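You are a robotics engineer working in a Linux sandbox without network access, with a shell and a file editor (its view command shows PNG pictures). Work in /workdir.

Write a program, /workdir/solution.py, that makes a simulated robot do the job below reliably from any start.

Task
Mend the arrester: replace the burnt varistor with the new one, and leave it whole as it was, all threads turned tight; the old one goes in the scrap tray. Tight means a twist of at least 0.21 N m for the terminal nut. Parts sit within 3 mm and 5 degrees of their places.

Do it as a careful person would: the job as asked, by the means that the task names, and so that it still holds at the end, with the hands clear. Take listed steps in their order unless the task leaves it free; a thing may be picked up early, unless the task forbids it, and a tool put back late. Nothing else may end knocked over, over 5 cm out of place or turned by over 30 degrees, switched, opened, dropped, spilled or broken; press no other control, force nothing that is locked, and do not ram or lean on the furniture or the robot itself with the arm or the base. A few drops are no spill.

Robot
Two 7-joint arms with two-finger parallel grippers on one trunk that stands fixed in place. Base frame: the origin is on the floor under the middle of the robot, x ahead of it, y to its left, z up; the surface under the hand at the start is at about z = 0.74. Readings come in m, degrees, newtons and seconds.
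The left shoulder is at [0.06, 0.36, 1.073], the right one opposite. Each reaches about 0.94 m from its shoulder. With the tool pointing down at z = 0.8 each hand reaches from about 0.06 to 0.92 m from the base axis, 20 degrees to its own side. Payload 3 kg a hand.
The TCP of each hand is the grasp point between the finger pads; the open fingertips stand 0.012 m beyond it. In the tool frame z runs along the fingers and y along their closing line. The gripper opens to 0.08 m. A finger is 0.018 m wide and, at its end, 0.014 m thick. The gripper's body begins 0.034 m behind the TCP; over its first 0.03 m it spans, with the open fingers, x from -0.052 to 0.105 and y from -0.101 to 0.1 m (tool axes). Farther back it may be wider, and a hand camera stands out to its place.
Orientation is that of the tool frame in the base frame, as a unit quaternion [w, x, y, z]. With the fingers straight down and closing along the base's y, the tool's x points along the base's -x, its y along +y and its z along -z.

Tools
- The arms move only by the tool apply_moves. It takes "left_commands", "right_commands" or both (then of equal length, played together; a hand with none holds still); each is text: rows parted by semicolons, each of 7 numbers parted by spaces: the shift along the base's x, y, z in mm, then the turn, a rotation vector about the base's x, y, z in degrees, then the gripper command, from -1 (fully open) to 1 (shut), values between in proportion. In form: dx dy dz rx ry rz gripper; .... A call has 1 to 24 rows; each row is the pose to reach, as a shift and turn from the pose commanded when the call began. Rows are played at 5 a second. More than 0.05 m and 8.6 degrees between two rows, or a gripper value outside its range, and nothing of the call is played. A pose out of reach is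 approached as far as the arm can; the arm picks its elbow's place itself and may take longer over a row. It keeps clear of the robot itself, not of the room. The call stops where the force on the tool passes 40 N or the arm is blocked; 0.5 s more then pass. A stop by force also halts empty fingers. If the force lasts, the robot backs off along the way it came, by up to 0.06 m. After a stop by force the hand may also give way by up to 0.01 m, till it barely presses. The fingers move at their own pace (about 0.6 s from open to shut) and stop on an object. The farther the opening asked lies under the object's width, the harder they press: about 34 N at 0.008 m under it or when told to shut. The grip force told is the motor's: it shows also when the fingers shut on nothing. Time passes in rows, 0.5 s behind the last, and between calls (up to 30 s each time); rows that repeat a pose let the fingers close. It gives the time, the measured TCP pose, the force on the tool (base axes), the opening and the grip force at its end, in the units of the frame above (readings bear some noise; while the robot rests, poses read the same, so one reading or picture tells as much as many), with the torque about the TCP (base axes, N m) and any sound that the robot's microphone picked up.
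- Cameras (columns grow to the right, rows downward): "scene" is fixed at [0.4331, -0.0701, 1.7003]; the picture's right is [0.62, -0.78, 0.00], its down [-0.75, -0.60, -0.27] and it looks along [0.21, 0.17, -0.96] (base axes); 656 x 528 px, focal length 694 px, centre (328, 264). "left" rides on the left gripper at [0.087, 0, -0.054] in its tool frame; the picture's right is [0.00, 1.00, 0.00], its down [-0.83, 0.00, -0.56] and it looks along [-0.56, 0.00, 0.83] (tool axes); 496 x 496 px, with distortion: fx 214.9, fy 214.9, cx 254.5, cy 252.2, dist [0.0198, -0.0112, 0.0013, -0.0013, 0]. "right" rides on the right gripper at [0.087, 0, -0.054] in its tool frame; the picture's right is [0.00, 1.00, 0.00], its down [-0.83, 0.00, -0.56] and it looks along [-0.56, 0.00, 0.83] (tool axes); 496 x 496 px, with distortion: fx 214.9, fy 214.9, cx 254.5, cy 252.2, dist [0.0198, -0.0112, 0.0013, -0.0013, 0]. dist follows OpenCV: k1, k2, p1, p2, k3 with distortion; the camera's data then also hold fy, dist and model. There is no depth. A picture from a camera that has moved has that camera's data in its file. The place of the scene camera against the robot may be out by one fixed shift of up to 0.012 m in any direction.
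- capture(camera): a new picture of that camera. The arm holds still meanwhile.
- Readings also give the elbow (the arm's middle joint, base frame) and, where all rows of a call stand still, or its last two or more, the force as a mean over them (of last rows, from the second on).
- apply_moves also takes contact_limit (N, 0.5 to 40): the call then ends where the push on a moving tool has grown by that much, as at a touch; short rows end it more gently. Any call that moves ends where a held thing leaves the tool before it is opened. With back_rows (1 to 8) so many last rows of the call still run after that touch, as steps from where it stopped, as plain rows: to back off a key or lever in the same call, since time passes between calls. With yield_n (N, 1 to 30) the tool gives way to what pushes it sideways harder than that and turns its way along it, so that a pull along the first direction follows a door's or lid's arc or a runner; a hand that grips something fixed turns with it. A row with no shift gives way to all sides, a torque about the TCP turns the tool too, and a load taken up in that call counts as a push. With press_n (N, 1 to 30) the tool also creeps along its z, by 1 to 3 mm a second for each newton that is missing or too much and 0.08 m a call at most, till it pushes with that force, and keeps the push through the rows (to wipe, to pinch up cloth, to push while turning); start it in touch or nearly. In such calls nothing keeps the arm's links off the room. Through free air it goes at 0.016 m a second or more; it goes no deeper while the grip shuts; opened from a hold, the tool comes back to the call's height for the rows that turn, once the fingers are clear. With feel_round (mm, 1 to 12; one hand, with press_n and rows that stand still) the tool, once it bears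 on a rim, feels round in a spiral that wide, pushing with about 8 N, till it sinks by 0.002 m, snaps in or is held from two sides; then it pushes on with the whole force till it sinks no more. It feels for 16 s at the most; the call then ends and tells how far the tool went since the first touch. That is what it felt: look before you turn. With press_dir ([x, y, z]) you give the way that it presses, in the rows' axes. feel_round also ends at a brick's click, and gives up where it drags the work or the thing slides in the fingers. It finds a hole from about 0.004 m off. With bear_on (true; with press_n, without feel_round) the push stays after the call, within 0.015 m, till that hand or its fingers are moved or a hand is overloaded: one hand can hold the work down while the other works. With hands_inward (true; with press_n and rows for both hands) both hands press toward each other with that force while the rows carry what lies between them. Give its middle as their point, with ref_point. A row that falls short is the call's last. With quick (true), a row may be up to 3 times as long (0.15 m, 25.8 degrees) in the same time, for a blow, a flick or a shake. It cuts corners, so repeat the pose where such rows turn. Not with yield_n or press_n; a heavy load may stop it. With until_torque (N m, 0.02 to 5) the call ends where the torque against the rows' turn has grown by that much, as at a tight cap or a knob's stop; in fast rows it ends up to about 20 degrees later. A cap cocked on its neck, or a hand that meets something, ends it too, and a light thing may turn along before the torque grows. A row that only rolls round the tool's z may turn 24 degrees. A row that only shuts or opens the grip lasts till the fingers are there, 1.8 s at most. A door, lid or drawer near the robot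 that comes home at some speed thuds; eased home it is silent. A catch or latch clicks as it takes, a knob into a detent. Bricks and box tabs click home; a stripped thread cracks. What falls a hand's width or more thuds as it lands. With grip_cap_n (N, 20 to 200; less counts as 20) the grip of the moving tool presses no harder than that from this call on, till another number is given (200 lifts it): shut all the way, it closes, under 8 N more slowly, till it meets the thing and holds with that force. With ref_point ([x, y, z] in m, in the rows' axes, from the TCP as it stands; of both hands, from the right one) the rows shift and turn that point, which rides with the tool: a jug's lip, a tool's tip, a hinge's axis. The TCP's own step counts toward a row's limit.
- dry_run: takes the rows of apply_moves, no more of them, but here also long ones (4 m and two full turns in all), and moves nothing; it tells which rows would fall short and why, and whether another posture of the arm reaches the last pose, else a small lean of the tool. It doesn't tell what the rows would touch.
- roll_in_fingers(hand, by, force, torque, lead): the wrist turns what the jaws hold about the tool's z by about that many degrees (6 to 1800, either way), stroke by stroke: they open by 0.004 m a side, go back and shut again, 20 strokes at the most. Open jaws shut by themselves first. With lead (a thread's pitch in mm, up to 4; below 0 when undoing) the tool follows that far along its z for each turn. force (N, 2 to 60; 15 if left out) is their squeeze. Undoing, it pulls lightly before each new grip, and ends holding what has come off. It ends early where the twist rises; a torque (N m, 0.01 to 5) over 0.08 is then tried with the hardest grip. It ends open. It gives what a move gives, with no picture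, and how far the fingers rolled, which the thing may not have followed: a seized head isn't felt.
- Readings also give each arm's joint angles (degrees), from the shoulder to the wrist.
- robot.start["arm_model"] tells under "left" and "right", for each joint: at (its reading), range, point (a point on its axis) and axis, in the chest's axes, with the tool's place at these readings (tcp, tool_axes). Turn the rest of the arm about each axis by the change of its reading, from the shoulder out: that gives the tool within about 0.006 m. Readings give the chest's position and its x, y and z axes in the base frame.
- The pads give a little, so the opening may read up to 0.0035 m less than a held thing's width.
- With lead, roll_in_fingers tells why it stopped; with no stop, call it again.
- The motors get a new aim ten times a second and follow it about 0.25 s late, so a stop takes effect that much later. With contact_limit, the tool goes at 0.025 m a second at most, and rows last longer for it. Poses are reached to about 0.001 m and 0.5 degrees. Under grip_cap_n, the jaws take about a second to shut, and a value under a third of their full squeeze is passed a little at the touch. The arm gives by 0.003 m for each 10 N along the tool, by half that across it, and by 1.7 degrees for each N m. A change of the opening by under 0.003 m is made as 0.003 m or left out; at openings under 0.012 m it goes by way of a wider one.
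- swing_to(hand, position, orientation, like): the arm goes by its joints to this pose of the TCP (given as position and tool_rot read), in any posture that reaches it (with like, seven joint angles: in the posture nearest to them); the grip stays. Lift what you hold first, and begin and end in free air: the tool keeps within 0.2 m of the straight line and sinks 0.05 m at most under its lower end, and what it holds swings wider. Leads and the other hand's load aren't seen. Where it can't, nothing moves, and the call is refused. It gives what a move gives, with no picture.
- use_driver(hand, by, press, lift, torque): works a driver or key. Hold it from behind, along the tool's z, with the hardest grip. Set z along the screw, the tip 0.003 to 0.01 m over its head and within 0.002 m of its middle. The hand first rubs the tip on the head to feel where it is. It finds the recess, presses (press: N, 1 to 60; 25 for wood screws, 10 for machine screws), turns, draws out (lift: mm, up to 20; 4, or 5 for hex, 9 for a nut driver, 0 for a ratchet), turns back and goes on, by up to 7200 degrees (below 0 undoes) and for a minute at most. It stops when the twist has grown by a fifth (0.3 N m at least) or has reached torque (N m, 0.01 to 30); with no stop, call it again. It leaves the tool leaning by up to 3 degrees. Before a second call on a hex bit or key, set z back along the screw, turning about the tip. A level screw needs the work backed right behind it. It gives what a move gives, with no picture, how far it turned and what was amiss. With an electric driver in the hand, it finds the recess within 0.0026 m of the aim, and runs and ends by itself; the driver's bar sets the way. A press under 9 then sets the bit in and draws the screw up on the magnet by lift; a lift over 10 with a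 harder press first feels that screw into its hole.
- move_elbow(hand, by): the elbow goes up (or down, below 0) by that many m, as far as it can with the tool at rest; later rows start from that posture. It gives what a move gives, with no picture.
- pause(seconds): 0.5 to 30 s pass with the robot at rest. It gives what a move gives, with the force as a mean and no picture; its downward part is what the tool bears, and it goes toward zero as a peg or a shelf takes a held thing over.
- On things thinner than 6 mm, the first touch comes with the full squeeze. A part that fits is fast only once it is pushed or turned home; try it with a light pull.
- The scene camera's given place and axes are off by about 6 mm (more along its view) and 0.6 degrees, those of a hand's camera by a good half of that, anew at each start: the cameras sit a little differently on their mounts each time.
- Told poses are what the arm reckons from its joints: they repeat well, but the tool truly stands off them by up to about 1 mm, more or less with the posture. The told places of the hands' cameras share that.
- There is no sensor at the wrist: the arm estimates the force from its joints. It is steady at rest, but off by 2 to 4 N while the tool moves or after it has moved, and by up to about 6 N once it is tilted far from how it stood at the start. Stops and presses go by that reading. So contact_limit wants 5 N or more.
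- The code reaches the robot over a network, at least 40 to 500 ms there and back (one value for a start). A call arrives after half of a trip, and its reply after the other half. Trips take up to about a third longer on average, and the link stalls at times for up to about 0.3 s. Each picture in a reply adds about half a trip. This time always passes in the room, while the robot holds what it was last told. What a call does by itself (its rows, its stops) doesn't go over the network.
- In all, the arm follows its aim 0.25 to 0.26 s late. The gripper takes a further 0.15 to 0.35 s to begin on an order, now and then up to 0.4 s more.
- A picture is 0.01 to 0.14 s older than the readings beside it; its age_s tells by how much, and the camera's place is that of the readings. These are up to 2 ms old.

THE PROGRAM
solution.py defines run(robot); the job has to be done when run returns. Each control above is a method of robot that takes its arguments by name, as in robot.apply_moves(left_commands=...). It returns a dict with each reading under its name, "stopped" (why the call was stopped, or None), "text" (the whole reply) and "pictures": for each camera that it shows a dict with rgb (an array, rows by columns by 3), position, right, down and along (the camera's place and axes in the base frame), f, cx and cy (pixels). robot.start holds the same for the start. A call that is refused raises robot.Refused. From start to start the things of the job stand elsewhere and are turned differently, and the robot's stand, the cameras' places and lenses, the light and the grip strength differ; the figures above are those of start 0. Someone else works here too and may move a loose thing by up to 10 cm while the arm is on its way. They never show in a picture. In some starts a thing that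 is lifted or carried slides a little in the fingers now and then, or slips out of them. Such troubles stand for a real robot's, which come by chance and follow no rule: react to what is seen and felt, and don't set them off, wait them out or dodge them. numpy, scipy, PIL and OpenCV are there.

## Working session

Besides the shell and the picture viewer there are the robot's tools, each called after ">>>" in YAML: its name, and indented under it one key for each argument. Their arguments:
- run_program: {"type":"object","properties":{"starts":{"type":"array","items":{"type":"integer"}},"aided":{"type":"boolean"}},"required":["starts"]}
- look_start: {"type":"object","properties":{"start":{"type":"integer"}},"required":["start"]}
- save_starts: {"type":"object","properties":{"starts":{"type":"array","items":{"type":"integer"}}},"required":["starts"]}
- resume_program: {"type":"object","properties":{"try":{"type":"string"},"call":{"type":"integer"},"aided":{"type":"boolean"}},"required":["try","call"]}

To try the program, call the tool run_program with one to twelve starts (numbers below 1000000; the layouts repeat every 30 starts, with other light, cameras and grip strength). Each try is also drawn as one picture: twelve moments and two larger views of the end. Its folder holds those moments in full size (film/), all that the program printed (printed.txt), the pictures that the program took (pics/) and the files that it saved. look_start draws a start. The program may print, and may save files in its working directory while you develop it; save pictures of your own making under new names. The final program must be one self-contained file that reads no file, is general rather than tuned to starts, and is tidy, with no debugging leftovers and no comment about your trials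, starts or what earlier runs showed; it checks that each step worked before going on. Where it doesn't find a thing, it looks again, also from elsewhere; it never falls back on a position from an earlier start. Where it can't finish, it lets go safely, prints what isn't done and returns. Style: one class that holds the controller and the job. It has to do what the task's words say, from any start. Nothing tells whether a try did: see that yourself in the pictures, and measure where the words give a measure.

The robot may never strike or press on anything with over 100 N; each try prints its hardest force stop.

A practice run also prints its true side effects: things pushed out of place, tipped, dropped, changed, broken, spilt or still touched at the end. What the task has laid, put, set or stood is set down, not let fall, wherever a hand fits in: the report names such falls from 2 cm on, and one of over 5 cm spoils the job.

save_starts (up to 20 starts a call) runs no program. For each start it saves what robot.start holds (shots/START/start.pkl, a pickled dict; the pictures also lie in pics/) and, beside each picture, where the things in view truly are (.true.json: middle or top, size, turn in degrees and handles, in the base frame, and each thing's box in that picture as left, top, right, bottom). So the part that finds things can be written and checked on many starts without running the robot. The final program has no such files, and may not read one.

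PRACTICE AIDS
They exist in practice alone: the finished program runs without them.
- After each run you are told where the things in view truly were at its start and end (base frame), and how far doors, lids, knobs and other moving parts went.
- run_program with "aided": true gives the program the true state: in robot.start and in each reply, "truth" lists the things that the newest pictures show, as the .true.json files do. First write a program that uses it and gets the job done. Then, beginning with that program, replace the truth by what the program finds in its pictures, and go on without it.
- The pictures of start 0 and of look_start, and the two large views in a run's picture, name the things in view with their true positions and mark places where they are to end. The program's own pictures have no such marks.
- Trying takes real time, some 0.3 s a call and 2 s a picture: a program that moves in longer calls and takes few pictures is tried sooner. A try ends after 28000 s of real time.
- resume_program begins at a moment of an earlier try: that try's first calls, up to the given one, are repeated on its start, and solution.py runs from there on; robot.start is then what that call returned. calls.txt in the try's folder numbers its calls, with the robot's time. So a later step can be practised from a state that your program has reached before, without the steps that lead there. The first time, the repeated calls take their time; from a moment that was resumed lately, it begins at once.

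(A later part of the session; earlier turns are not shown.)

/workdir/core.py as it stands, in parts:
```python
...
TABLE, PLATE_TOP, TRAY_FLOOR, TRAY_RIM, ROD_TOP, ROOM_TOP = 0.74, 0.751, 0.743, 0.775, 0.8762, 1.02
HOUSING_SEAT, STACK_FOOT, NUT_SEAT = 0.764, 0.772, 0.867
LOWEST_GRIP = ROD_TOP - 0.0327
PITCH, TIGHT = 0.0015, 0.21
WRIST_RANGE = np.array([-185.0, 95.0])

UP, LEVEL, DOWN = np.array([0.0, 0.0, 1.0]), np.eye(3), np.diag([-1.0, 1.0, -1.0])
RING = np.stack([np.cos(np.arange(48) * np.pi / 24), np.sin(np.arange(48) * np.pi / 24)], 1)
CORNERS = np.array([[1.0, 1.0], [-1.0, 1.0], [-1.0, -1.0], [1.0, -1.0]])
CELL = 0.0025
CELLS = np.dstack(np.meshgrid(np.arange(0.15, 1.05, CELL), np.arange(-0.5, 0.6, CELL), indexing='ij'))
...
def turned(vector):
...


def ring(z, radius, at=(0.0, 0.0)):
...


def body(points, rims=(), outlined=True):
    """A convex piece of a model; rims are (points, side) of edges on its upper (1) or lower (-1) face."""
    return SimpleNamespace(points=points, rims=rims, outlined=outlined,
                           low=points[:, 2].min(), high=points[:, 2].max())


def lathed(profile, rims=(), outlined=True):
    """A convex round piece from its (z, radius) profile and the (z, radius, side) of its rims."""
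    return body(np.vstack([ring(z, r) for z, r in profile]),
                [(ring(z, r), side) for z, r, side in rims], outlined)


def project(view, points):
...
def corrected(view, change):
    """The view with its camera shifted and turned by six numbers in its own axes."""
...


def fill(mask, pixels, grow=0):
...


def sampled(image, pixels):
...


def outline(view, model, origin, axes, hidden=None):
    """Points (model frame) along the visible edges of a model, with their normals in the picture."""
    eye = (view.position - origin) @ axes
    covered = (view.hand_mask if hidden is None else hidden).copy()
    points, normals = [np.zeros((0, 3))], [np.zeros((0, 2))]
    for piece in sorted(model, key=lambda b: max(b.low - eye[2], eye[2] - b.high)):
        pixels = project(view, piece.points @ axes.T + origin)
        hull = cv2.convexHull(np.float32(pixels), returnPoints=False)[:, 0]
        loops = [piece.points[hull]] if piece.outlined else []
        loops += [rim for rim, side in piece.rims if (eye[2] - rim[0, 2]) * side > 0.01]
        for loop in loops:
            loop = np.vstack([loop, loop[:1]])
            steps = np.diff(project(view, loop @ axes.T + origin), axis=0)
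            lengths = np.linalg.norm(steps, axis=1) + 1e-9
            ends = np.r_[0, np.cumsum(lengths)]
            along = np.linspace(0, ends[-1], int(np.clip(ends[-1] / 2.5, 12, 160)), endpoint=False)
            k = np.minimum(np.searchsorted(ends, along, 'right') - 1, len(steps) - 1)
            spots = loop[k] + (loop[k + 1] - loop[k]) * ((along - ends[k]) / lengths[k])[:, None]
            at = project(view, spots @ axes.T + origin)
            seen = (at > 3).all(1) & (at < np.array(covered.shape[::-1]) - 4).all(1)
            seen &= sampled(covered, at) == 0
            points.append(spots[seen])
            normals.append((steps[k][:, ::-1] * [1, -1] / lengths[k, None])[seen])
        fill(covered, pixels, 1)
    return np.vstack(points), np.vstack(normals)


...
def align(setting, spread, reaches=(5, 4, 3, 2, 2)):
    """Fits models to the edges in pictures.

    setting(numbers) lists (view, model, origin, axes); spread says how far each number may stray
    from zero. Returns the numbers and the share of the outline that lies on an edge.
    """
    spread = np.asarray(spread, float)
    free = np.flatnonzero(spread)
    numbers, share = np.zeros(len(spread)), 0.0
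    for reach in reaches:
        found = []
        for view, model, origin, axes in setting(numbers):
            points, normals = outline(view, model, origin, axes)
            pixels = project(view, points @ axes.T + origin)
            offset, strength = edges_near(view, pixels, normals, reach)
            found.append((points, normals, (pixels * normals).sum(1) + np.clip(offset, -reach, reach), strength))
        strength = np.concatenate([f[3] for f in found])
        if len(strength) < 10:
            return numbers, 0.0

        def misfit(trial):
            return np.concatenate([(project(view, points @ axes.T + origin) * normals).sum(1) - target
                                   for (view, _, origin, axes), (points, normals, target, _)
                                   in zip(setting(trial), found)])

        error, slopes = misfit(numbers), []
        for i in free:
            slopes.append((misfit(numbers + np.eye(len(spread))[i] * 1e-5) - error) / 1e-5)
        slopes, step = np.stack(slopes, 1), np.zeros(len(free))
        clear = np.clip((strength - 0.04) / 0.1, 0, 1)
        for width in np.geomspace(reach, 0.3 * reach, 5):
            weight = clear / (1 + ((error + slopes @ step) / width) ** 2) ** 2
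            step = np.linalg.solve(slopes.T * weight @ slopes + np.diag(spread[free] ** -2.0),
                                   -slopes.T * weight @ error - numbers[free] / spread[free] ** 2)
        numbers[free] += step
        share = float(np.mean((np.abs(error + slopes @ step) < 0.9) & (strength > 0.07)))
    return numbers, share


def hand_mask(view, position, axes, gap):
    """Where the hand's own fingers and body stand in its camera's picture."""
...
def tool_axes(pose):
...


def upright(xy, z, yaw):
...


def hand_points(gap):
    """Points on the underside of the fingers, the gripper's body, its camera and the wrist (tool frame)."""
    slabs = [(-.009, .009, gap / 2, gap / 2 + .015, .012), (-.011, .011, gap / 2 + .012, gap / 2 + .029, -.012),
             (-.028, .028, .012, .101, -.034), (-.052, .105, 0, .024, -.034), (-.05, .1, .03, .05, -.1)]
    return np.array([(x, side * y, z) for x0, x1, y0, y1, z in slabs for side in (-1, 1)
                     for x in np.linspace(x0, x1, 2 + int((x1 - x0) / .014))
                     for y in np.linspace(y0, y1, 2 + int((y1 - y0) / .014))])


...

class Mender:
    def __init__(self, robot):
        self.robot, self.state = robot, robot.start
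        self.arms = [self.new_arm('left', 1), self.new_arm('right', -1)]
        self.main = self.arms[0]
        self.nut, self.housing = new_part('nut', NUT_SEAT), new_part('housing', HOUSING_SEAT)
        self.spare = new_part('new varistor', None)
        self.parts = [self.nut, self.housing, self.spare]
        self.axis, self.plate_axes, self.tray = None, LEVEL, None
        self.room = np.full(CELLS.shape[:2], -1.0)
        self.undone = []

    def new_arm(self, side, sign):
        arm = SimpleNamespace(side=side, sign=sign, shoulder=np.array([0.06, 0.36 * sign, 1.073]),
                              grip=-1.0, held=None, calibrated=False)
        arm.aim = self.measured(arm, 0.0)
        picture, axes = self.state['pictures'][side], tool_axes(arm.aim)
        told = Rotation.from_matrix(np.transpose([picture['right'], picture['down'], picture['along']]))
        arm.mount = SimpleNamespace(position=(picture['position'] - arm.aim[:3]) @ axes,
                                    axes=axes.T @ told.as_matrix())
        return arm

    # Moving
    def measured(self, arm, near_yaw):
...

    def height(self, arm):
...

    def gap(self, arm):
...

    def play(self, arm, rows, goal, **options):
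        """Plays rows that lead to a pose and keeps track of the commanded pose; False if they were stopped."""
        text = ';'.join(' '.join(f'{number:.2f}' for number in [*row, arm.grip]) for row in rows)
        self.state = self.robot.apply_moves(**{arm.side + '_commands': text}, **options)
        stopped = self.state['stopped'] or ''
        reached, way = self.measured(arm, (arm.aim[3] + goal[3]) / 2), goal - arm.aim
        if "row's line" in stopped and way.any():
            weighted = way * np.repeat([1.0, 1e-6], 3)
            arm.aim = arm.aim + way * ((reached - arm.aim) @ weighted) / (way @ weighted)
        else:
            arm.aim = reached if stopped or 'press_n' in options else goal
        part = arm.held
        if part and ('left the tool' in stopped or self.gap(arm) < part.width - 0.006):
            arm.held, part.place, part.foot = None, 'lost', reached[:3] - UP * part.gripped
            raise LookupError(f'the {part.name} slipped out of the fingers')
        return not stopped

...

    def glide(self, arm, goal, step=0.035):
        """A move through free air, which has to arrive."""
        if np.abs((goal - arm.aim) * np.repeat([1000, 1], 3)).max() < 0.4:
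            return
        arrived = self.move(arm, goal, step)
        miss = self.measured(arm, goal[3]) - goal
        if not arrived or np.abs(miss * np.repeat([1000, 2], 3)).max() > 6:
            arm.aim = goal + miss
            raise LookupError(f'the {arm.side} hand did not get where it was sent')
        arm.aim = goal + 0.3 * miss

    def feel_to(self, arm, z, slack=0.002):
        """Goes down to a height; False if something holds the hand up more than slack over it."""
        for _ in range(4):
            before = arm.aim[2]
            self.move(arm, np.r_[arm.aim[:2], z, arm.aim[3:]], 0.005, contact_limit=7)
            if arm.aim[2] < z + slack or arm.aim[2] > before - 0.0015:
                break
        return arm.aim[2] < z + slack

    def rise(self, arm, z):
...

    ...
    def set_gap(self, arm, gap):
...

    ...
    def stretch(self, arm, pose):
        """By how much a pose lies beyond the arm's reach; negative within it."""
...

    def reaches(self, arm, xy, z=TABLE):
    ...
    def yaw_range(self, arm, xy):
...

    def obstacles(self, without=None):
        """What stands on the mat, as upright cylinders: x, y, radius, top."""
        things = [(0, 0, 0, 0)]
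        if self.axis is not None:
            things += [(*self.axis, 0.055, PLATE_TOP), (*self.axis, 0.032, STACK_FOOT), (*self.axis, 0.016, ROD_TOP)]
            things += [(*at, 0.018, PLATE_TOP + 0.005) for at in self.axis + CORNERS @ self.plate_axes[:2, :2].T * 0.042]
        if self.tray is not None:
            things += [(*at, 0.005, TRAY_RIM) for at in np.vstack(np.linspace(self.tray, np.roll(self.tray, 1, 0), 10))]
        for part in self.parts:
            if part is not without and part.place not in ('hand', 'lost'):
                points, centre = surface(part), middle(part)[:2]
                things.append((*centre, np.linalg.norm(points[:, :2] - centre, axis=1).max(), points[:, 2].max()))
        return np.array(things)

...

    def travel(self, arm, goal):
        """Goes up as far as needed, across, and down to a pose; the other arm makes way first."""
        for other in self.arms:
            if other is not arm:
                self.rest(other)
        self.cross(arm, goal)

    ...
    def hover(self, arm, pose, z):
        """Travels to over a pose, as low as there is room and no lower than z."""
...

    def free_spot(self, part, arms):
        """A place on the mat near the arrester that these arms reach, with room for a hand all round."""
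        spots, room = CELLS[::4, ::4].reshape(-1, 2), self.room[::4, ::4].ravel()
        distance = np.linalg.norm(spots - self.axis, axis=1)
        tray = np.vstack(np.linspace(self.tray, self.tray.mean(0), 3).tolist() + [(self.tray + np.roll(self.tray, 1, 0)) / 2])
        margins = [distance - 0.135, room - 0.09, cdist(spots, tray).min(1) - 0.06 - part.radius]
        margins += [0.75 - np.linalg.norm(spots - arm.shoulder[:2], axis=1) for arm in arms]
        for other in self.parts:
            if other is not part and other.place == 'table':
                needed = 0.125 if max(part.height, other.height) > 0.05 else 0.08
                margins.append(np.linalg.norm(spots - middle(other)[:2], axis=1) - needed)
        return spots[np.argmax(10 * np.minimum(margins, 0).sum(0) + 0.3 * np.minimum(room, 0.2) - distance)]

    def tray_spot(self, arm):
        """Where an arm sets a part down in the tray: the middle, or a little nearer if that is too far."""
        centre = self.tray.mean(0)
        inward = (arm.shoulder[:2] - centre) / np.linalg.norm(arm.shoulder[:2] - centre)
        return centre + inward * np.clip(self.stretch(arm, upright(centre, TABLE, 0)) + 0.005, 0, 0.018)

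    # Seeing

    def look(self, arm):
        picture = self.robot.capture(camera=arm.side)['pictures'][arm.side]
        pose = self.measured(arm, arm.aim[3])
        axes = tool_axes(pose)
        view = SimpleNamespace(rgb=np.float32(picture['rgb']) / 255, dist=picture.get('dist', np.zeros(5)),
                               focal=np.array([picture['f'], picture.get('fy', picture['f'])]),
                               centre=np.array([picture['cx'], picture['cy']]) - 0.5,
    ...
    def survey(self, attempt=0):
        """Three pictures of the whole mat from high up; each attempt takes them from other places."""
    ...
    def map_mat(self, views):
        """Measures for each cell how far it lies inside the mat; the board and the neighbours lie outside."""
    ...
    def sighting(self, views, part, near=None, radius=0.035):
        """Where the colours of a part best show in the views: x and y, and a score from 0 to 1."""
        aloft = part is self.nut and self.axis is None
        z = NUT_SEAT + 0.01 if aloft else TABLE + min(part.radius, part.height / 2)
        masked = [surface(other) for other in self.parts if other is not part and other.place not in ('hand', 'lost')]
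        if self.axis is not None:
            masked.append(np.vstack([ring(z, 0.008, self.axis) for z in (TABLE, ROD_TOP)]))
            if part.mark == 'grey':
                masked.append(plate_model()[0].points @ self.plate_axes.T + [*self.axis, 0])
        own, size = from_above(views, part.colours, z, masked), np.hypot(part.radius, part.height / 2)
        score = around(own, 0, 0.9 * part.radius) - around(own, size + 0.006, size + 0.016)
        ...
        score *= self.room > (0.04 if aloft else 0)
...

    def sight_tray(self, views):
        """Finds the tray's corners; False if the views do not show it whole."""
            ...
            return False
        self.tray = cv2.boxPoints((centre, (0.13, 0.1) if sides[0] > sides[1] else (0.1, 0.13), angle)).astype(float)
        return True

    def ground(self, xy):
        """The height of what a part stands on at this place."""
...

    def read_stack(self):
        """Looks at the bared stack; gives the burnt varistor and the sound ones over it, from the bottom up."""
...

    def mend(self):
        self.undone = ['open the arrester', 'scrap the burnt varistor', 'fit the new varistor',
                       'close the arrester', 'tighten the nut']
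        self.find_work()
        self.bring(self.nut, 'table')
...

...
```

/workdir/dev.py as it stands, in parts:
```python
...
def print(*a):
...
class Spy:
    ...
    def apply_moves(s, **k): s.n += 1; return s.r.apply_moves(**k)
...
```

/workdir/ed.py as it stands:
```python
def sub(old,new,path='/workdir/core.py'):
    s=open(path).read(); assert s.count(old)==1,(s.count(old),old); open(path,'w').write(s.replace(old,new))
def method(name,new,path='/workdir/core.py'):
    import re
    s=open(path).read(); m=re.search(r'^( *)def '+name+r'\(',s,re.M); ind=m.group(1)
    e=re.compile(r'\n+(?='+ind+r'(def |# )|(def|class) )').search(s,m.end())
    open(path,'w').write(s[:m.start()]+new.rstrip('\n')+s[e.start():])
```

```bash
cd /workdir && cp core.py core_v1.py
cat > /tmp/e.py <<'EOF'
from ed import *
import re
sub('''WRIST_RANGE = np.array([-185.0, 95.0])
''','''WRIST_RANGE, TILT_RANGE = np.array([-185.0, 95.0]), (-35.0, 55.0)
''')
sub('''    from zero. Returns the numbers and the share of the outline that lies on an edge.
''','''    from zero. Returns the numbers and, for each point of the outline, whether it lies on an edge.
''')
sub("numbers, share = np.zeros(len(spread)), 0.0","numbers = np.zeros(len(spread))")
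sub("            return numbers, 0.0\n","            return numbers, np.zeros(1, bool)\n")
sub('''        share = float(np.mean((np.abs(error + slopes @ step) < 0.9) & (strength > 0.07)))
    return numbers, share
''','''    return numbers, (np.abs(error + slopes @ step) < 0.9) & (strength > 0.07)
''')
sub('''def outline(view, model, origin, axes, hidden=None):''','''def outline(view, model, origin, axes):''')
sub("covered = (view.hand_mask if hidden is None else hidden).copy()","covered = view.hand_mask.copy()")
s=open('core.py').read()
a=s.index('def hand_points(gap):'); b=s.index('class Mender:')
s=s[:a]+'''def heading(vector):
    return np.degrees(np.arctan2(vector[1], vector[0]))


def rectangle(centre, yaw, half):
    return SimpleNamespace(centre=np.array(centre), axes=turned(UP * np.radians(yaw)), half=np.array(half))


def outside(shape, points):
    """How far points lie outside a level rectangle; negative within it."""
    return (np.abs((points[..., :2] - shape.centre) @ shape.axes[:2, :2]) - shape.half).max(-1)


def hand_points(gap):
    """Points on the fingers, the gripper's body, its camera and its flange (tool frame)."""
    slabs = [(-.009, .009, gap / 2, gap / 2 + .015, .012), (-.011, .011, gap / 2 + .012, gap / 2 + .029, -.012),
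             (-.028, .028, .012, .101, -.034), (-.052, .094, 0, .024, -.045), (-.052, .105, 0, .024, -.06),
             (-.028, .028, .03, .101, -.09)]
    points = [(x, side * y, z) for x0, x1, y0, y1, z in slabs for side in (-1, 1)
              for x in np.linspace(x0, x1, 2 + int((x1 - x0) / .014))
              for y in np.linspace(y0, y1, 2 + int((y1 - y0) / .014))]
    return np.vstack([points] + [ring(z, .05)[::3] for z in (-.1, -.14, -.18, -.22, -.26)])


def shifted(model, z):
    return [body(piece.points + UP * z, [(rim + UP * z, side) for rim, side in piece.rims]) for piece in model]


def new_part(name, seat):
    """A part's shape, colours and grip, and where it is.

    seat is the height of its foot on the arrester, hold that of the grip over its foot, and tilt the
    hand's tilt for setting it down. While it is held, foot and axes are given in the tool's frame.
    """
    if name == 'nut':
        model = [lathed([(0, .0105), (.0033, .0105)], [(0, .0105, -1), (0, .0055, -1)]),
                 lathed([(.0033, .0156), (.0151, .0156), (.0163, .0125), (.018, .005)], [(.0033, .0156, -1)])]
        kind = dict(radius=.0156, height=.018, width=.031, hold=.0138, colours=['gold'], mark='gold')
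    elif name == 'housing':
        model = [lathed([(0, .0215), (.0075, .0215)])]
        model += [lathed([(z, .033), (z + .001, .033), (z + .014, .0215)]) for z in .0075 + .019 * np.arange(4)]
        model += [lathed([(.08, .0235), (.1015, .0235), (.103, .022)], [(.103, .0051, 1)])]
        kind = dict(radius=.033, height=.103, width=.047, hold=.094, colours=['grey'], mark='grey')
    else:
        rims = [(z, radius, side) for z, side in ((0, -1), (.022, 1)) for radius in (.015, .0055)]
        model = [lathed([(0, .015), (.022, .015)], rims)]
        mark = 'grey' if name == 'burnt varistor' else 'green'
        kind = dict(radius=.015, height=.022, width=.03, hold=.016, colours=['grey', mark], mark=mark)
    return SimpleNamespace(name=name, seat=seat, model=model, points=np.vstack([piece.points for piece in model]),
                           reversible='varistor' in name, place='lost', foot=np.zeros(3), axes=LEVEL, tilt=0.0,
                           wrong_spots=[], **kind)


def plate_model():
    bolts = [(ring(PLATE_TOP + .001, .0056, at), 1) for at in CORNERS * .044]
    return [body(np.vstack([np.c_[CORNERS * .055, np.full(4, z)] for z in (TABLE, PLATE_TOP)]), bolts)]


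def middle(part):
    return part.foot + part.axes[:, 2] * part.height / 2


def surface(part):
    return part.points @ part.axes.T + part.foot


def attitudes(part):
    """The ways in which a part can rest on level ground: upright, on its side and upside down."""
    headings = np.radians(np.arange(0, 180 if part.reversible else 360, 20))
    lying = [turned(UP * angle) @ turned([0, np.pi / 2, 0]) for angle in headings]
    return [LEVEL] + lying + ([] if part.reversible else [DOWN])


def footing(part, axes, xy, ground):
    """Where the foot of a part is when the part rests on the ground with its middle over xy."""
    return np.r_[xy - axes[:2, 2] * part.height / 2, ground - (part.points @ axes[2]).min()]


def colour_fit(view, part, foot, axes):
    """How well the colours inside the outline of a part at this pose are the part's own, 0 to 1."""
    inside = np.zeros_like(view.hand_mask)
    for piece in part.model:
        fill(inside, project(view, piece.points @ axes.T + foot))
    inside = inside > view.hand_mask
    if inside.sum() < 30:
        return 0.0
    own = np.any([view.keys[colour][inside] for colour in part.colours], axis=0).mean()
    return min(own / 0.6, view.keys[part.mark][inside].mean() / 0.08, 1.0)


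def match(views, part, foot, axes, spread, reaches=(5, 4, 3, 2, 2), surroundings=()):
    """Fits a part's outline near a pose.

    spread says how far it may shift and turn and, with six more numbers, how far the camera may.
    The score is the share of the outline that is borne out, the merit also counts its length.
    """
    def placed(numbers):
        turn, half = turned(numbers[3:6]), axes[:, 2] * part.height / 2
        return foot + numbers[:3] + half - turn @ half, turn @ axes

    def setting(numbers):
        return [(corrected(view, numbers[6:]), [*part.model, *surroundings], *placed(numbers)) for view in views]

    numbers, hits = align(setting, np.r_[spread, np.zeros(12 - len(spread))], reaches)
    score = hits.mean() * np.mean([colour_fit(view, part, *pose) for view, _, *pose in setting(numbers)])
    foot, axes = placed(numbers)
    return SimpleNamespace(score=score, merit=(score - 0.45) * len(hits), foot=foot, axes=axes, camera=numbers[6:])


def grip_pose(part, yaw, tilt, turn):
    """Where the hand takes a loose part, so that the fingers clear the ground before and after turning it."""
    point, spin = part.foot + part.axes[:, 2] * part.hold, turned(UP * np.radians(yaw))
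    later_up = spin @ turned([0, -np.radians(turn), 0]) @ UP
    for up, angle in [(UP, tilt), (later_up, tilt + turn)] * 3:
        point = point + up * max((0.019 if angle else 0.0138) + (surface(part) @ up).min() - point @ up, 0)
    return np.r_[point, yaw, tilt, 0.0]


'''+s[b:]
open('core.py','w').write(s)
sub('''def lathed(profile, rims=(), outlined=True):
    """A convex round piece from its (z, radius) profile and the (z, radius, side) of its rims."""
    return body(np.vstack([ring(z, r) for z, r in profile]),
                [(ring(z, r), side) for z, r, side in rims], outlined)
''','''def lathed(profile, rims=()):
    """A convex round piece from its (z, radius) profile and the (z, radius, side) of its rims."""
    return body(np.vstack([ring(z, r) for z, r in profile]), [(ring(z, r), side) for z, r, side in rims])
''')
sub("def body(points, rims=(), outlined=True):","def body(points, rims=()):")
sub('''    return SimpleNamespace(points=points, rims=rims, outlined=outlined,
                           low=points[:, 2].min(), high=points[:, 2].max())''','''    return SimpleNamespace(points=points, rims=rims, low=points[:, 2].min(), high=points[:, 2].max())''')
sub('''        loops = [piece.points[hull]] if piece.outlined else []
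        loops += [rim for rim, side in piece.rims if (eye[2] - rim[0, 2]) * side > 0.01]
''','''        loops = [piece.points[hull]] + [rim for rim, side in piece.rims if (eye[2] - rim[0, 2]) * side > 0.01]
''')

s=open('core.py').read()
a=s.index('class Mender:'); b=s.index('    def new_arm(')
s=s[:a]+'''class Mender:
    def __init__(self, robot):
        self.robot, self.state = robot, robot.start
        self.arms = [self.new_arm('left', 1), self.new_arm('right', -1)]
        self.main = self.arms[0]
        self.nut, self.housing = new_part('nut', NUT_SEAT), new_part('housing', HOUSING_SEAT)
        self.spare = new_part('new varistor', None)
        self.parts = [self.nut, self.housing, self.spare]
        self.axis = self.plate = self.tray = None
        self.room = np.full(CELLS.shape[:2], -1.0)
        self.blocked_spots = []
        self.undone = ['open the arrester', 'scrap the burnt varistor', 'fit the new varistor',
                       'close the arrester', 'tighten the nut']

'''+s[b:]
a=s.index('    def play('); b=s.index('    def glide(')
s=s[:a]+'''    def commands(self, arm, rows):
        return {arm.side + '_commands': ';'.join(' '.join(f'{n:.2f}' for n in [*row, arm.grip]) for row in rows)}

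    def rows_to(self, arm, poses):
        turns = Rotation.from_matrix([tool_axes(pose) @ tool_axes(arm.aim).T for pose in poses])
        return np.c_[(poses[:, :3] - arm.aim[:3]) * 1000, turns.as_rotvec(degrees=True)]

    def play(self, arm, rows, goal, **options):
        """Plays rows that lead to a pose and keeps track of the commanded pose; False if they were stopped."""
        self.state = self.robot.apply_moves(**self.commands(arm, rows), **options)
        stopped = self.state['stopped'] or ''
        reached, way = self.measured(arm, (arm.aim[3] + goal[3]) / 2), goal - arm.aim
        if "row's line" in stopped and way.any():
            weighted = way * np.repeat([1.0, 1e-6], 3)
            arm.aim = arm.aim + way * ((reached - arm.aim) @ weighted) / (way @ weighted)
        else:
            arm.aim = reached if stopped or 'press_n' in options else goal
        part = arm.held
        if part and ('left the tool' in stopped or self.gap(arm) < part.width - 0.006):
            self.let_go(arm, 'lost')
            raise LookupError(f'the {part.name} slipped out of the fingers')
        return not stopped

    def move(self, arm, goal, step=0.035, **options):
        """Goes straight to a pose; False if the hand was stopped on the way."""
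        way = goal - arm.aim
        count = int(max(np.linalg.norm(way[:3]) / step, np.abs(way[3:]).sum() / 7.5)) + 1
        poses = np.linspace(arm.aim, goal, count + 1)[1:]
        return all(self.play(arm, self.rows_to(arm, leg), leg[-1], **options)
                   for leg in np.array_split(poses, (count + 21) // 22))

'''+s[b:]
a=s.index('    def obstacles('); b=s.index('    def travel(')
s=s[:a]+'''    def yaws(self, arm, xy):
        """The yaws that the wrist allows at a place, in steps from the present one."""
        low, high = self.yaw_range(arm, xy)
        return np.arange(low + (arm.aim[3] - low) % 10, high, 10)

    def wrist(self, arm, pose):
        """Where the middle of the wrist is, give or take the posture that the arm picks."""
        along, inward = tool_axes(pose)[:, 2], np.r_[arm.shoulder[:2] - pose[:2], 0]
        inward -= along * (inward @ along)
        return pose[:3] - 0.207 * along + 0.088 * inward / np.linalg.norm(inward)

    def posts(self, without=None):
        """What stands on the mat, as upright cylinders: x, y, radius, top."""
        things = [(0, 0, 0, 0)]
        if self.axis is not None:
            stack_top = self.spare.seat or NUT_SEAT
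            things += [(*self.axis, 0.031, STACK_FOOT), (*self.axis, 0.016, stack_top), (*self.axis, 0.006, ROD_TOP)]
        for part in self.parts:
            if part is not without and part.place not in ('hand', 'lost'):
                points, centre = surface(part), middle(part)[:2]
                things.append((*centre, np.linalg.norm(points[:, :2] - centre, axis=1).max(), points[:, 2].max()))
        return np.array(things)

    def clearances(self, arm, poses, gap, without=None):
        """For each pose the room between the hand with its load and each obstacle, the table first."""
        shape, posts, result = hand_points(gap), self.posts(without), []
        if arm.held:
            shape = np.vstack([shape, surface(arm.held)[::3]])
        for pose in poses:
            points = np.vstack([shape @ tool_axes(pose).T + pose[:3], ring(-0.05, 0.05)[::6] + self.wrist(arm, pose)])
            z, room = points[:, 2], sampled(self.room, ((points[:, :2] - CELLS[0, 0]) / CELL)[:, ::-1])
            apart = [z - TABLE, np.maximum(room + 0.45 * (z - TABLE), z - ROOM_TOP)]
            apart += list(np.maximum(cdist(posts[:, :2], points[:, :2]) - posts[:, 2:3], z - posts[:, 3:]))
            if self.plate:
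                apart.append(np.maximum(outside(self.plate, points), z - PLATE_TOP - 0.004))
            if self.tray:
                apart.append(np.maximum(np.abs(outside(self.tray, points) + 0.0025) - 0.0025, z - TRAY_RIM))
            result.append(np.min(apart, axis=1))
        return np.array(result)

    def feasible(self, arm, pose):
        """Whether the arm gets to a tilted pose from where it is, with its wrist well over the table."""
        if self.stretch(arm, pose) > 0 or self.wrist(arm, pose)[2] < TABLE + 0.1:
            return False
        path = np.vstack([np.linspace(arm.aim, pose + [0, 0, 0.06, 0, 0, 0], 21)[1:], pose])
        return 'fall short' not in self.robot.dry_run(**self.commands(arm, self.rows_to(arm, path)))['text']

    def roomiest(self, arm, poses, drawbacks, gap, without=None):
        """Which of the poses leaves the hand the most room; a drawback of 1 weighs as much as a graze."""
        crowding = np.exp(-np.maximum(self.clearances(arm, poses, gap, without)[:, 1:], -0.3) / 0.005).sum(1)
        for k in np.argsort(crowding + drawbacks + 1e-4 * np.abs(np.array(poses)[:, 3] - arm.aim[3])):
            if poses[k][4] == 0 or self.feasible(arm, poses[k]):
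                return k
        raise LookupError(f'the {arm.side} arm has no posture for this')

    def best_grip(self, arm, part):
        """The pose for taking a loose part, and the tilt for setting it down, which rights it if it has fallen."""
        top, (least, most), ways = part.axes[:, 2], TILT_RANGE, []
        low, high = self.yaw_range(arm, middle(part))
        across = np.arange(low + (heading(top) - low) % 180, high, 180)
        for yaw in self.yaws(arm, middle(part)) if abs(top[2]) > 0.97 else across:
            lean = np.degrees(np.arctan2(-top @ turned(UP * np.radians(yaw))[:, 0], top[2]))
            wanted = np.clip(lean if abs(lean) < 105 else lean - np.copysign(90, lean), -90, 90)
            for tilt in 0.0, -20.0, 20.0, least, most:
                for turn in {0.0, wanted}:
                    if least <= tilt + turn <= most:
                        drawback = 0.5 * (turn != wanted) + 0.3 * (tilt != 0) + 0.02 * (tilt == most)
                        ways.append((grip_pose(part, yaw, tilt, turn), drawback, tilt + turn))
        poses, drawbacks, tilts = zip(*ways)
        best = self.roomiest(arm, poses, drawbacks, part.width + 0.026, part)
        return poses[best], tilts[best]

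    def resting_pose(self, arm, xy):
        """The pose that puts the held part on the ground at xy; one that lies is laid with its top to the robot."""
        part, poses, drawbacks = arm.held, [], []
        for yaw in self.yaws(arm, xy):
            axes = tool_axes([0, 0, 0, yaw, part.tilt, 0])
            poses.append(np.r_[xy, self.ground(xy) - (surface(part) @ axes[2]).min(), yaw, part.tilt, 0])
            drawbacks.append(0.1 * (xy - arm.shoulder[:2]) @ (axes @ part.axes)[:2, 2])
        return poses[self.roomiest(arm, poses, drawbacks, part.width + 0.014)]

    def clear_height(self, arm, poses):
        """The least height, no lower than the lowest of the poses, at which all of them leave room."""
        poses, margin = np.array(poses), 0.018 if arm.held else 0.011
        poses[:, 2] = poses[:, 2].min()
        while self.clearances(arm, poses, self.gap(arm)).min() < margin and poses[0, 2] < ROOM_TOP + 0.04:
            poses[:, 2] += 0.005
        return poses[0, 2]

'''+s[b:]
a=s.index('    def free_spot('); b=s.index('    # Seeing')
s=s[:a]+'''    def free_spot(self, part, arms):
        """A place on the mat near the arrester that these arms reach, with room for a hand all round."""
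        spots, room = CELLS[::4, ::4].reshape(-1, 2), self.room[::4, ::4].ravel()
        distance = np.linalg.norm(spots - self.axis, axis=1)
        margins = [distance - 0.135, room - 0.09, outside(self.tray, spots) - 0.05 - part.radius]
        margins += [0.75 - np.linalg.norm(spots - arm.shoulder[:2], axis=1) for arm in arms]
        margins += [np.linalg.norm(spots - spot, axis=1) - 0.08 for spot in self.blocked_spots]
        for other in self.parts:
            if other is not part and other.place in ('table', 'astray'):
                needed = 0.125 if self.housing in (part, other) else 0.08
                margins.append(np.linalg.norm(spots - middle(other)[:2], axis=1) - needed)
        return spots[np.argmax(10 * np.minimum(margins, 0).sum(0) + 0.3 * np.minimum(room, 0.2) - distance)]

    def tray_spot(self, arm):
        """Where an arm sets a part down in the tray: the middle, or a little nearer if that is too far."""
        inward = (arm.shoulder[:2] - self.tray.centre) / np.linalg.norm(arm.shoulder[:2] - self.tray.centre)
        beyond = self.stretch(arm, upright(self.tray.centre, TABLE, 0))
        return self.tray.centre + inward * np.clip(beyond + 0.005, 0, 0.016)

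    def ground(self, xy):
        """The height of what a part stands on at this place."""
        return PLATE_TOP if outside(self.plate, xy) < 0 else TRAY_FLOOR if outside(self.tray, xy) < 0 else TABLE

    def nearest_arms(self, xy):
        return [arm for arm in sorted(self.arms, key=lambda arm: arm is not self.main) if self.reaches(arm, xy)]

'''+s[b:]
s=s.replace("self.housing in (part, other)","'housing' in (part.name, other.name)")
s=s.replace("plate_model()[0].points @ self.plate_axes.T","plate_model()[0].points @ self.plate.axes.T")
s=s.replace("""        self.tray = cv2.boxPoints((centre, (0.13, 0.1) if sides[0] > sides[1] else (0.1, 0.13), angle)).astype(float)
        return True

""","""        self.tray = rectangle(centre, angle, (0.065, 0.05) if sides[0] > sides[1] else (0.05, 0.065))
        return True

@@""")
a=s.index('@@'); b=s.index('    def read_stack(')
s=s[:a]+'''    def circle(self, arm, part):
        """Four pictures of a part from all sides."""
        views, centre = [], middle(part)
        self.set_gap(arm, 0.08)
        for yaw, lift in zip(self.yaw_range(arm, centre)[1] - [10, 100, 190, 280], (0.085, 0.035, 0.085, 0.035)):
            self.hover(arm, upright(centre, 0, yaw), centre[2] + lift)
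            views.append(self.look(arm))
        return views

    def examine(self, arm, part, guesses, surroundings=()):
        """Finds from all sides where a part is and which of the guessed axes it has.

        The first time for an arm, the same pictures also tell how its camera sits on the hand.
        """
        views, centre = self.circle(arm, part), middle(part)
        pixels = [project(view, np.r_[self.sighting([view], part, centre)[0], centre[2]]) for view in views]

        def misfit(numbers):
            return np.concatenate([numbers[:3] / (1e-5 if arm.calibrated else 0.005), numbers[3:] / 0.02] + [
                project(corrected(view, np.r_[numbers[:3], 0, 0, 0]), centre + [*numbers[3:], 0]) - pixel
                for view, pixel in zip(views, pixels)])

        rough = least_squares(misfit, np.zeros(5), loss='soft_l1', f_scale=2).x
        shift, xy = np.r_[rough[:3], 0, 0, 0], centre[:2] + rough[3:]
        views, ground = [corrected(view, shift) for view in views], part.seat if surroundings else self.ground(xy)
        spread = [0.003] * 3 + [0.1] * 3 if arm.calibrated else [0.003, 0.003, 0, 0, 0, 0.1] + [0.004] * 3 + [0.008] * 3
        fit = max((match(views, part, footing(part, axes, xy, ground), axes, spread, (8, 7, 6, 5, 4, 3, 2, 2),
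                         surroundings) for axes in guesses), key=lambda fit: fit.merit)
        if fit.score < 0.5:
            part.place = 'lost'
            part.wrong_spots.append(xy)
            raise LookupError(f'the {part.name} was not where it seemed to be')
        arm.mount, arm.calibrated = corrected(corrected(arm.mount, shift), fit.camera), True
        part.foot, part.axes = fit.foot, fit.axes

    def locate(self, part):
        """Finds out how a part lies that has fallen or been turned over."""
        arms = self.nearest_arms(middle(part))
        if not arms:
            raise RuntimeError(f'the {part.name} is out of reach')
        self.examine(arms[0], part, attitudes(part))
        if part.reversible and part.axes[2, 2] < 0:
            part.foot, part.axes = part.foot + part.axes[:, 2] * part.height, part.axes @ DOWN
        xy, part.place = middle(part)[:2], 'astray'
        if part.axes[2, 2] > 0.99 and abs(part.foot[2] - self.ground(xy)) < 0.004:
            part.foot, part.axes = np.r_[xy, self.ground(xy)], LEVEL
            part.place = 'table' if self.ground(xy) == TABLE else 'astray'

    def measure(self, view, part):
        """Fits the place of a loose part, which may have been moved; False if it is not seen."""
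        guesses = [np.zeros(2)]
        if part is not self.housing:
            spot, score = self.sighting([view], part, middle(part), 0.12)
            guesses += [spot - middle(part)[:2]] if score > 0.3 else []
        fits = []
        for shift in np.vstack([[0, 0], RING[::8] * 0.005, RING[4::8] * 0.011]):
            fits += [match([view], part, part.foot + [*guess + shift, 0], part.axes, [0.004] * 2) for guess in guesses]
            best = max(fits, key=lambda fit: fit.score)
            if best.score > 0.7:
                break
        if best.score > 0.5:
            part.foot = best.foot
        return best.score > 0.5

    def height_on_rod(self, part):
        """Looks how far over its seat a part sits on the rod; None if it is not seen there."""
        self.hover(self.main, upright(self.axis, 0, self.main.aim[3]), max(part.seat + part.height, ROD_TOP) + 0.025)
        view = self.look(self.main)
        best = max((match([view], part, np.r_[self.axis, z], LEVEL, [0.0003, 0.0003, 0.003])
                    for z in np.arange(part.seat, ROD_TOP + 0.004, 0.004)[:16]), key=lambda fit: fit.score)
        return best.foot[2] - part.seat if best.score > 0.5 else None

    def search(self, part):
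        """Finds a part whose place is not known: on the rod, or anywhere on the mat."""
        for arm in self.arms:
            self.set_gap(arm, 0.08)
        if part.seat and np.linalg.norm(part.foot[:2] - self.axis) < 0.03:
            lift = self.height_on_rod(part)
            if lift is not None:
                part.foot, part.axes = np.r_[self.axis, part.seat + lift], LEVEL
                part.place = 'arrester' if lift < 0.002 and part is not self.nut else 'rod'
                return
        for attempt in range(3):
            views = self.survey(attempt)
            self.sight_tray(views)
            spot, score = self.sighting(views, part)
            if score > 0.3:
                part.place, part.foot, part.axes = 'astray', np.r_[spot, self.ground(spot)], LEVEL
                if part.name == 'burnt varistor' and outside(self.tray, spot) < -0.01:
                    part.place = 'tray'
                else:
                    self.locate(part)
                return
        raise RuntimeError(f'the {part.name} is nowhere to be seen')

    # Handling

    def grasp(self, arm, part):
        self.set_gap(arm, 0.0)
        if abs(self.gap(arm) - part.width + 0.001) > 0.003:
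            self.set_gap(arm, part.width + 0.026)
            part.place = 'lost'
            raise LookupError(f'the fingers did not get hold of the {part.name}')
        axes = tool_axes(arm.aim)
        arm.held, part.place = part, 'hand'
        part.foot, part.axes = (part.foot - arm.aim[:3]) @ axes, axes.T @ part.axes

    def let_go(self, arm, place):
        """Notes that the held part stays behind where it is."""
        part, arm.held, axes = arm.held, None, tool_axes(arm.aim)
        part.place, part.foot, part.axes, part.tilt = place, arm.aim[:3] + axes @ part.foot, axes @ part.axes, 0.0

    def release(self, arm, place, ground):
        """Opens the fingers and rises from a part that rests at this height."""
        part = arm.held
        self.let_go(arm, place)
        part.foot[2] += ground - surface(part)[:, 2].min()
        self.set_gap(arm, part.width + 0.014)
        self.rise(arm, max(surface(part)[:, 2].max() + 0.03, arm.aim[2] + 0.02))

    def lower_around(self, arm, part, z):
        """Lowers the open fingers to both sides of a part."""
        self.glide(arm, np.r_[arm.aim[:2], min(arm.aim[2], surface(part)[:, 2].max() + 0.025), arm.aim[3:]], 0.02)
        if not self.feel_to(arm, z):
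            self.rise(arm, arm.aim[2] + 0.04)
            part.place = 'lost'
            raise LookupError(f'the fingers met something over the {part.name}')

    def follow(self, arm, part):
        """Looks at a loose part again and gives how far it is from where it was thought to be."""
        before = part.foot
        if not self.measure(self.look(arm), part):
            part.place = 'lost'
            raise LookupError(f'the {part.name} is not where it was')
        return np.r_[part.foot - before, 0, 0, 0]

    def pick_up(self, arm, part):
        """Takes a loose part, after looking at it from above and again from between the fingers."""
        if not arm.calibrated:
            self.examine(arm, part, [part.axes])
        self.set_gap(arm, part.width + 0.026)
        pose, tilt = self.best_grip(arm, part)
        self.hover(arm, pose, surface(part)[:, 2].max() + 0.035)
        shift = self.follow(arm, part)
        if np.linalg.norm(shift) < 0.012:
            pose = pose + shift
            self.glide(arm, np.r_[pose[:2], arm.aim[2], pose[3:]])
            self.lower_around(arm, part, pose[2])
            shift = self.follow(arm, part)
        if np.linalg.norm(shift) > 0.006:
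            self.rise(arm, surface(part)[:, 2].max() + 0.035)
            raise LookupError(f'the {part.name} has moved')
        self.glide(arm, pose + shift)
        self.grasp(arm, part)
        part.tilt = tilt
        self.rise(arm, pose[2] + 0.02)

    def take_off(self, arm, part):
        """Takes the topmost part from the rod."""
        z = max(part.foot[2] + part.hold, LOWEST_GRIP)
        if z - 0.012 > part.foot[2] + part.height - 0.004:
            raise RuntimeError(f'the {part.name} sits too low on the rod for the fingers')
        self.set_gap(arm, part.width + 0.02)
        low, high = self.yaw_range(arm, self.axis)
        yaw = low if part is self.nut else np.clip(arm.aim[3], low + 50, high - 50)
        self.hover(arm, upright(self.axis, 0, yaw), part.foot[2] + part.height + 0.025)
        self.lower_around(arm, part, z)
        self.grasp(arm, part)
        if part is self.nut:
            self.unscrew(arm)
        self.rise(arm, self.over_rod(arm))

    def over_rod(self, arm):
        """The height of the hand at which the held part is clear of the rod."""
        return ROD_TOP + arm.held.foot[2] + 0.019

    def threaded(self, arm):
        """Pulls lightly to feel whether the held nut is on its thread; if it is not, it stays lifted."""
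        z, before = arm.aim[2], self.height(arm)
        self.move(arm, arm.aim + [0, 0, 0.006, 0, 0, 0], 0.0025, contact_limit=7)
        if self.height(arm) > before + 0.0035:
            return False
        self.move(arm, np.r_[arm.aim[:2], z, arm.aim[3:]])
        return True

    def wind_back(self, arm, yaw):
        """Lets go of the threaded nut and turns the wrist back, with the fingers beside it."""
        if arm.held:
            self.let_go(arm, 'rod')
        self.nut.foot = np.r_[self.axis, max(self.nut.foot[2], NUT_SEAT)]
        self.set_gap(arm, self.nut.width + 0.008)
        self.spin(arm, yaw - arm.aim[3])
        self.glide(arm, upright(self.axis, self.nut.foot[2] + self.nut.hold, yaw))

    def unscrew(self, arm):
        low, high = self.yaw_range(arm, self.axis)
        for _ in range(14):
            self.spin(arm, high - arm.aim[3], PITCH)
            if not self.threaded(arm):
                return
            self.wind_back(arm, low)
            self.grasp(arm, self.nut)
        raise RuntimeError('the nut does not come off')

    def set_down(self, arm, xy, place):
        """Lowers the held part by feel till it rests, lets go and looks whether it has stayed."""
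        part, pose = arm.held, self.resting_pose(arm, xy)
        self.hover(arm, pose, pose[2] + 0.019)
        self.feel_to(arm, pose[2] - 0.006, 0.008)
        if not -0.0045 < self.height(arm) - pose[2] < 0.014:
            self.rise(arm, arm.aim[2] + 0.02)
            self.blocked_spots.append(xy)
            raise LookupError(f'the {part.name} found no firm ground')
        self.release(arm, place, self.ground(xy))
        if place == 'tray':
            if self.sighting([self.look(arm)], part, xy, 0.025)[1] < 0.3:
                part.place = 'lost'
                raise LookupError(f'the {part.name} does not show in the tray')
        elif pose[4] or part.axes[2, 2] < 0.99:
            self.locate(part)
        else:
            self.follow(arm, part)

    def park(self, arm, *others):
        self.set_down(arm, self.free_spot(arm.held, [arm, *others]), 'table')

    def scrap(self, arm):
        for lift in 0.15, 0.22:
            self.hover(arm, self.resting_pose(arm, self.tray_spot(arm)), TABLE + lift)
            if self.sight_tray([self.look(arm)]):
                if not self.reaches(arm, self.tray_spot(arm)):
                    raise LookupError('the tray has moved out of reach')
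                return self.set_down(arm, self.tray_spot(arm), 'tray')
        part = arm.held
        self.park(arm, self.main)
        part.place = 'lost'
        raise LookupError('the tray is not where it was')

    def put_on(self, arm):
        """Slides the held part down the rod to its seat, or screws it on if it is the nut."""
        part = arm.held
        low, high = self.yaw_range(arm, self.axis)
        as_before = low - 40 + (-heading((DOWN @ part.axes)[:, 0]) - low + 40) % 360
        yaw = high if part is self.nut else np.clip(as_before if part is self.housing else arm.aim[3], low, high)
        self.travel(arm, upright(self.axis, self.over_rod(arm), yaw))
        if not (self.start_thread(arm) if part is self.nut else self.slide_down(arm)):
            self.rise(arm, self.over_rod(arm) + 0.005)
            self.park(arm)
            raise LookupError(f'the {part.name} did not go on the rod')
        if part is self.nut:
            self.tighten(arm)
        else:
            self.release(arm, 'arrester', part.seat)
        lift = self.height_on_rod(part)
        part.place = 'arrester' if lift is not None and abs(lift) < 0.002 else 'lost'
        if part.place == 'lost':
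            raise LookupError(f'the {part.name} does not sit on its seat')

    def slide_down(self, arm):
        """Lowers the held part on the rod, feeling for the hole if it catches; False if it stays high."""
        z = max(arm.held.seat + arm.held.foot[2], LOWEST_GRIP)
        if not self.feel_to(arm, max(z - 0.003, LOWEST_GRIP), 0.005):
            self.play(arm, np.zeros((3, 6)), arm.aim, press_n=8, feel_round=4)
        return arm.aim[2] < z + 0.009

    def start_thread(self, arm):
        """Sets the held nut on the rod and turns it once under a light push; False if the thread has not caught."""
        self.feel_to(arm, ROD_TOP + self.nut.foot[2] - 0.004, 0.005)
        self.nut.foot[2] = self.height(arm) - ROD_TOP
        self.spin(arm, self.yaw_range(arm, self.axis)[0] - arm.aim[3], PITCH, press_n=5)
        return self.threaded(arm)

    def tighten(self, arm):
        """Turns the nut down stroke by stroke, till it holds against the fingers with the twist asked for."""
        low, high = self.yaw_range(arm, self.axis)
        for _ in range(12):
            self.wind_back(arm, high)
            self.grasp(arm, self.nut)
            if arm.aim[2] - self.nut.hold > NUT_SEAT + 0.0008:
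                self.spin(arm, low - high, PITCH)
                continue
            self.spin(arm, -180)
            loaded = self.twist(arm)
            self.wind_back(arm, high - 180)
            if loaded - self.twist(arm) >= TIGHT:
                return
        raise RuntimeError('the nut does not get tight')

    def twist(self, arm):
        """Turns the wrist on in small steps and gives the high readings of the twist against that, in N m."""
        readings = []
        for _ in range(16):
            self.spin(arm, -3)
            readings.append(self.state[arm.side + '_moment'][2])
        return np.mean(sorted(readings)[-4:])

    def bring(self, part, goal):
        """Gets a part to the table, the tray or its seat, and tries again where a step fails."""
        for _ in range(16):
            try:
                if part.place == 'lost':
                    self.search(part)
                else:
                    self.carry(part, goal)
            except LookupError as trouble:
                print(f'Trying again: {trouble}.')
            if part.place == goal:
                return
        raise RuntimeError(f'the {part.name} does not get to the {goal}')

    def carry(self, part, goal):
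        """Takes a part to its goal, or to the table if it has to be righted or handed to the other arm first."""
        able = [self.main]
        if goal == 'tray':
            able = [arm for arm in self.arms if self.reaches(arm, self.tray_spot(arm))]
        if part.place in ('table', 'astray'):
            near = self.nearest_arms(middle(part))
        else:
            near = [arm for arm in self.arms if arm.held is part] or [self.main]
        if not able or not near:
            raise RuntimeError(f'the {part.name} or the {goal} is out of reach')
        sides = [arm.side for arm in able]
        arm = next((arm for arm in near if arm.side in sides), near[0])
        if part.place in ('arrester', 'rod'):
            self.take_off(arm, part)
        elif part.place != 'hand':
            self.pick_up(arm, part)
        if goal == 'table' or arm.side not in sides or part.tilt or part.axes[2, 2] > -0.99:
            self.park(arm, able[0])
        elif goal == 'tray':
            self.scrap(arm)
        else:
            self.put_on(arm)

    # The job

    def find_work(self):
        """Maps the mat and finds the arrester, the tray and the new varistor."""
        below = shifted(self.housing.model, HOUSING_SEAT - NUT_SEAT) + shifted(plate_model(), -NUT_SEAT)
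        for attempt in range(4):
            try:
                views = self.survey(attempt)
                self.map_mat(views)
                spot, score = self.sighting(views, self.nut)
                if score < 0.3 or not self.sight_tray(views):
                    raise LookupError('the arrester or the tray is not in sight')
                self.nut.place, self.nut.foot = 'arrester', np.r_[spot, NUT_SEAT]
                self.main = next((arm for arm in self.arms if self.reaches(arm, spot, 1.0)), self.main)
                self.examine(self.main, self.nut, [turned(UP * k * np.pi / 24) for k in range(12)], below)
                break
            except LookupError as trouble:
                print(f'Trying again: {trouble}.')
        else:
            raise RuntimeError('the arrester and the tray were not found')
        self.axis = self.nut.foot[:2].copy()
        self.plate = rectangle(self.axis, heading(self.nut.axes[:, 0]), (0.055, 0.055))
        self.housing.place, self.housing.foot = 'arrester', np.r_[self.axis, HOUSING_SEAT]
        spot, score = self.sighting(views, self.spare)
        if score > 0.3:
            self.spare.place, self.spare.foot = 'table', np.r_[spot, TABLE]

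'''+s[b:]
s=s.replace('''        self.undone = ['open the arrester', 'scrap the burnt varistor', 'fit the new varistor',
                       'close the arrester', 'tighten the nut']
        self.find_work()''','''        self.find_work()''')
s=s.replace('''                if arm.held and np.linalg.norm(arm.aim[:2] - self.axis) < 0.01 \\
                        and arm.aim[2] - arm.held.gripped < ROD_TOP:
                    self.release(arm, 'rod', arm.aim[:3] - UP * arm.held.gripped)
                elif arm.held:
                    self.set_down(arm, self.free_spot(arm.held, [arm]), 'table')
            except (LookupError, self.robot.Refused) as trouble:
''','''                if arm.held and np.linalg.norm(arm.aim[:2] - self.axis) < 0.01 \\
                        and arm.aim[2] - arm.held.foot[2] < ROD_TOP:
                    self.release(arm, 'rod', arm.aim[2] - arm.held.foot[2])
                elif arm.held:
                    self.park(arm)
            except (RuntimeError, LookupError, self.robot.Refused) as trouble:
''')
s=s.replace("self.move(arm, np.r_[arm.aim[:2], z, arm.aim[3:]], 0.005, contact_limit=7)","self.move(arm, np.r_[arm.aim[:2], z, arm.aim[3:]], 0.003, contact_limit=7)")
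open('core.py','w').write(s)
EOF
python /tmp/e.py && python -c "import core" && python -m pyflakes core.py 2>/dev/null; awk 'length>120' core.py | wc -l; wc -l core.py
```

```text
0
1100 core.py
```

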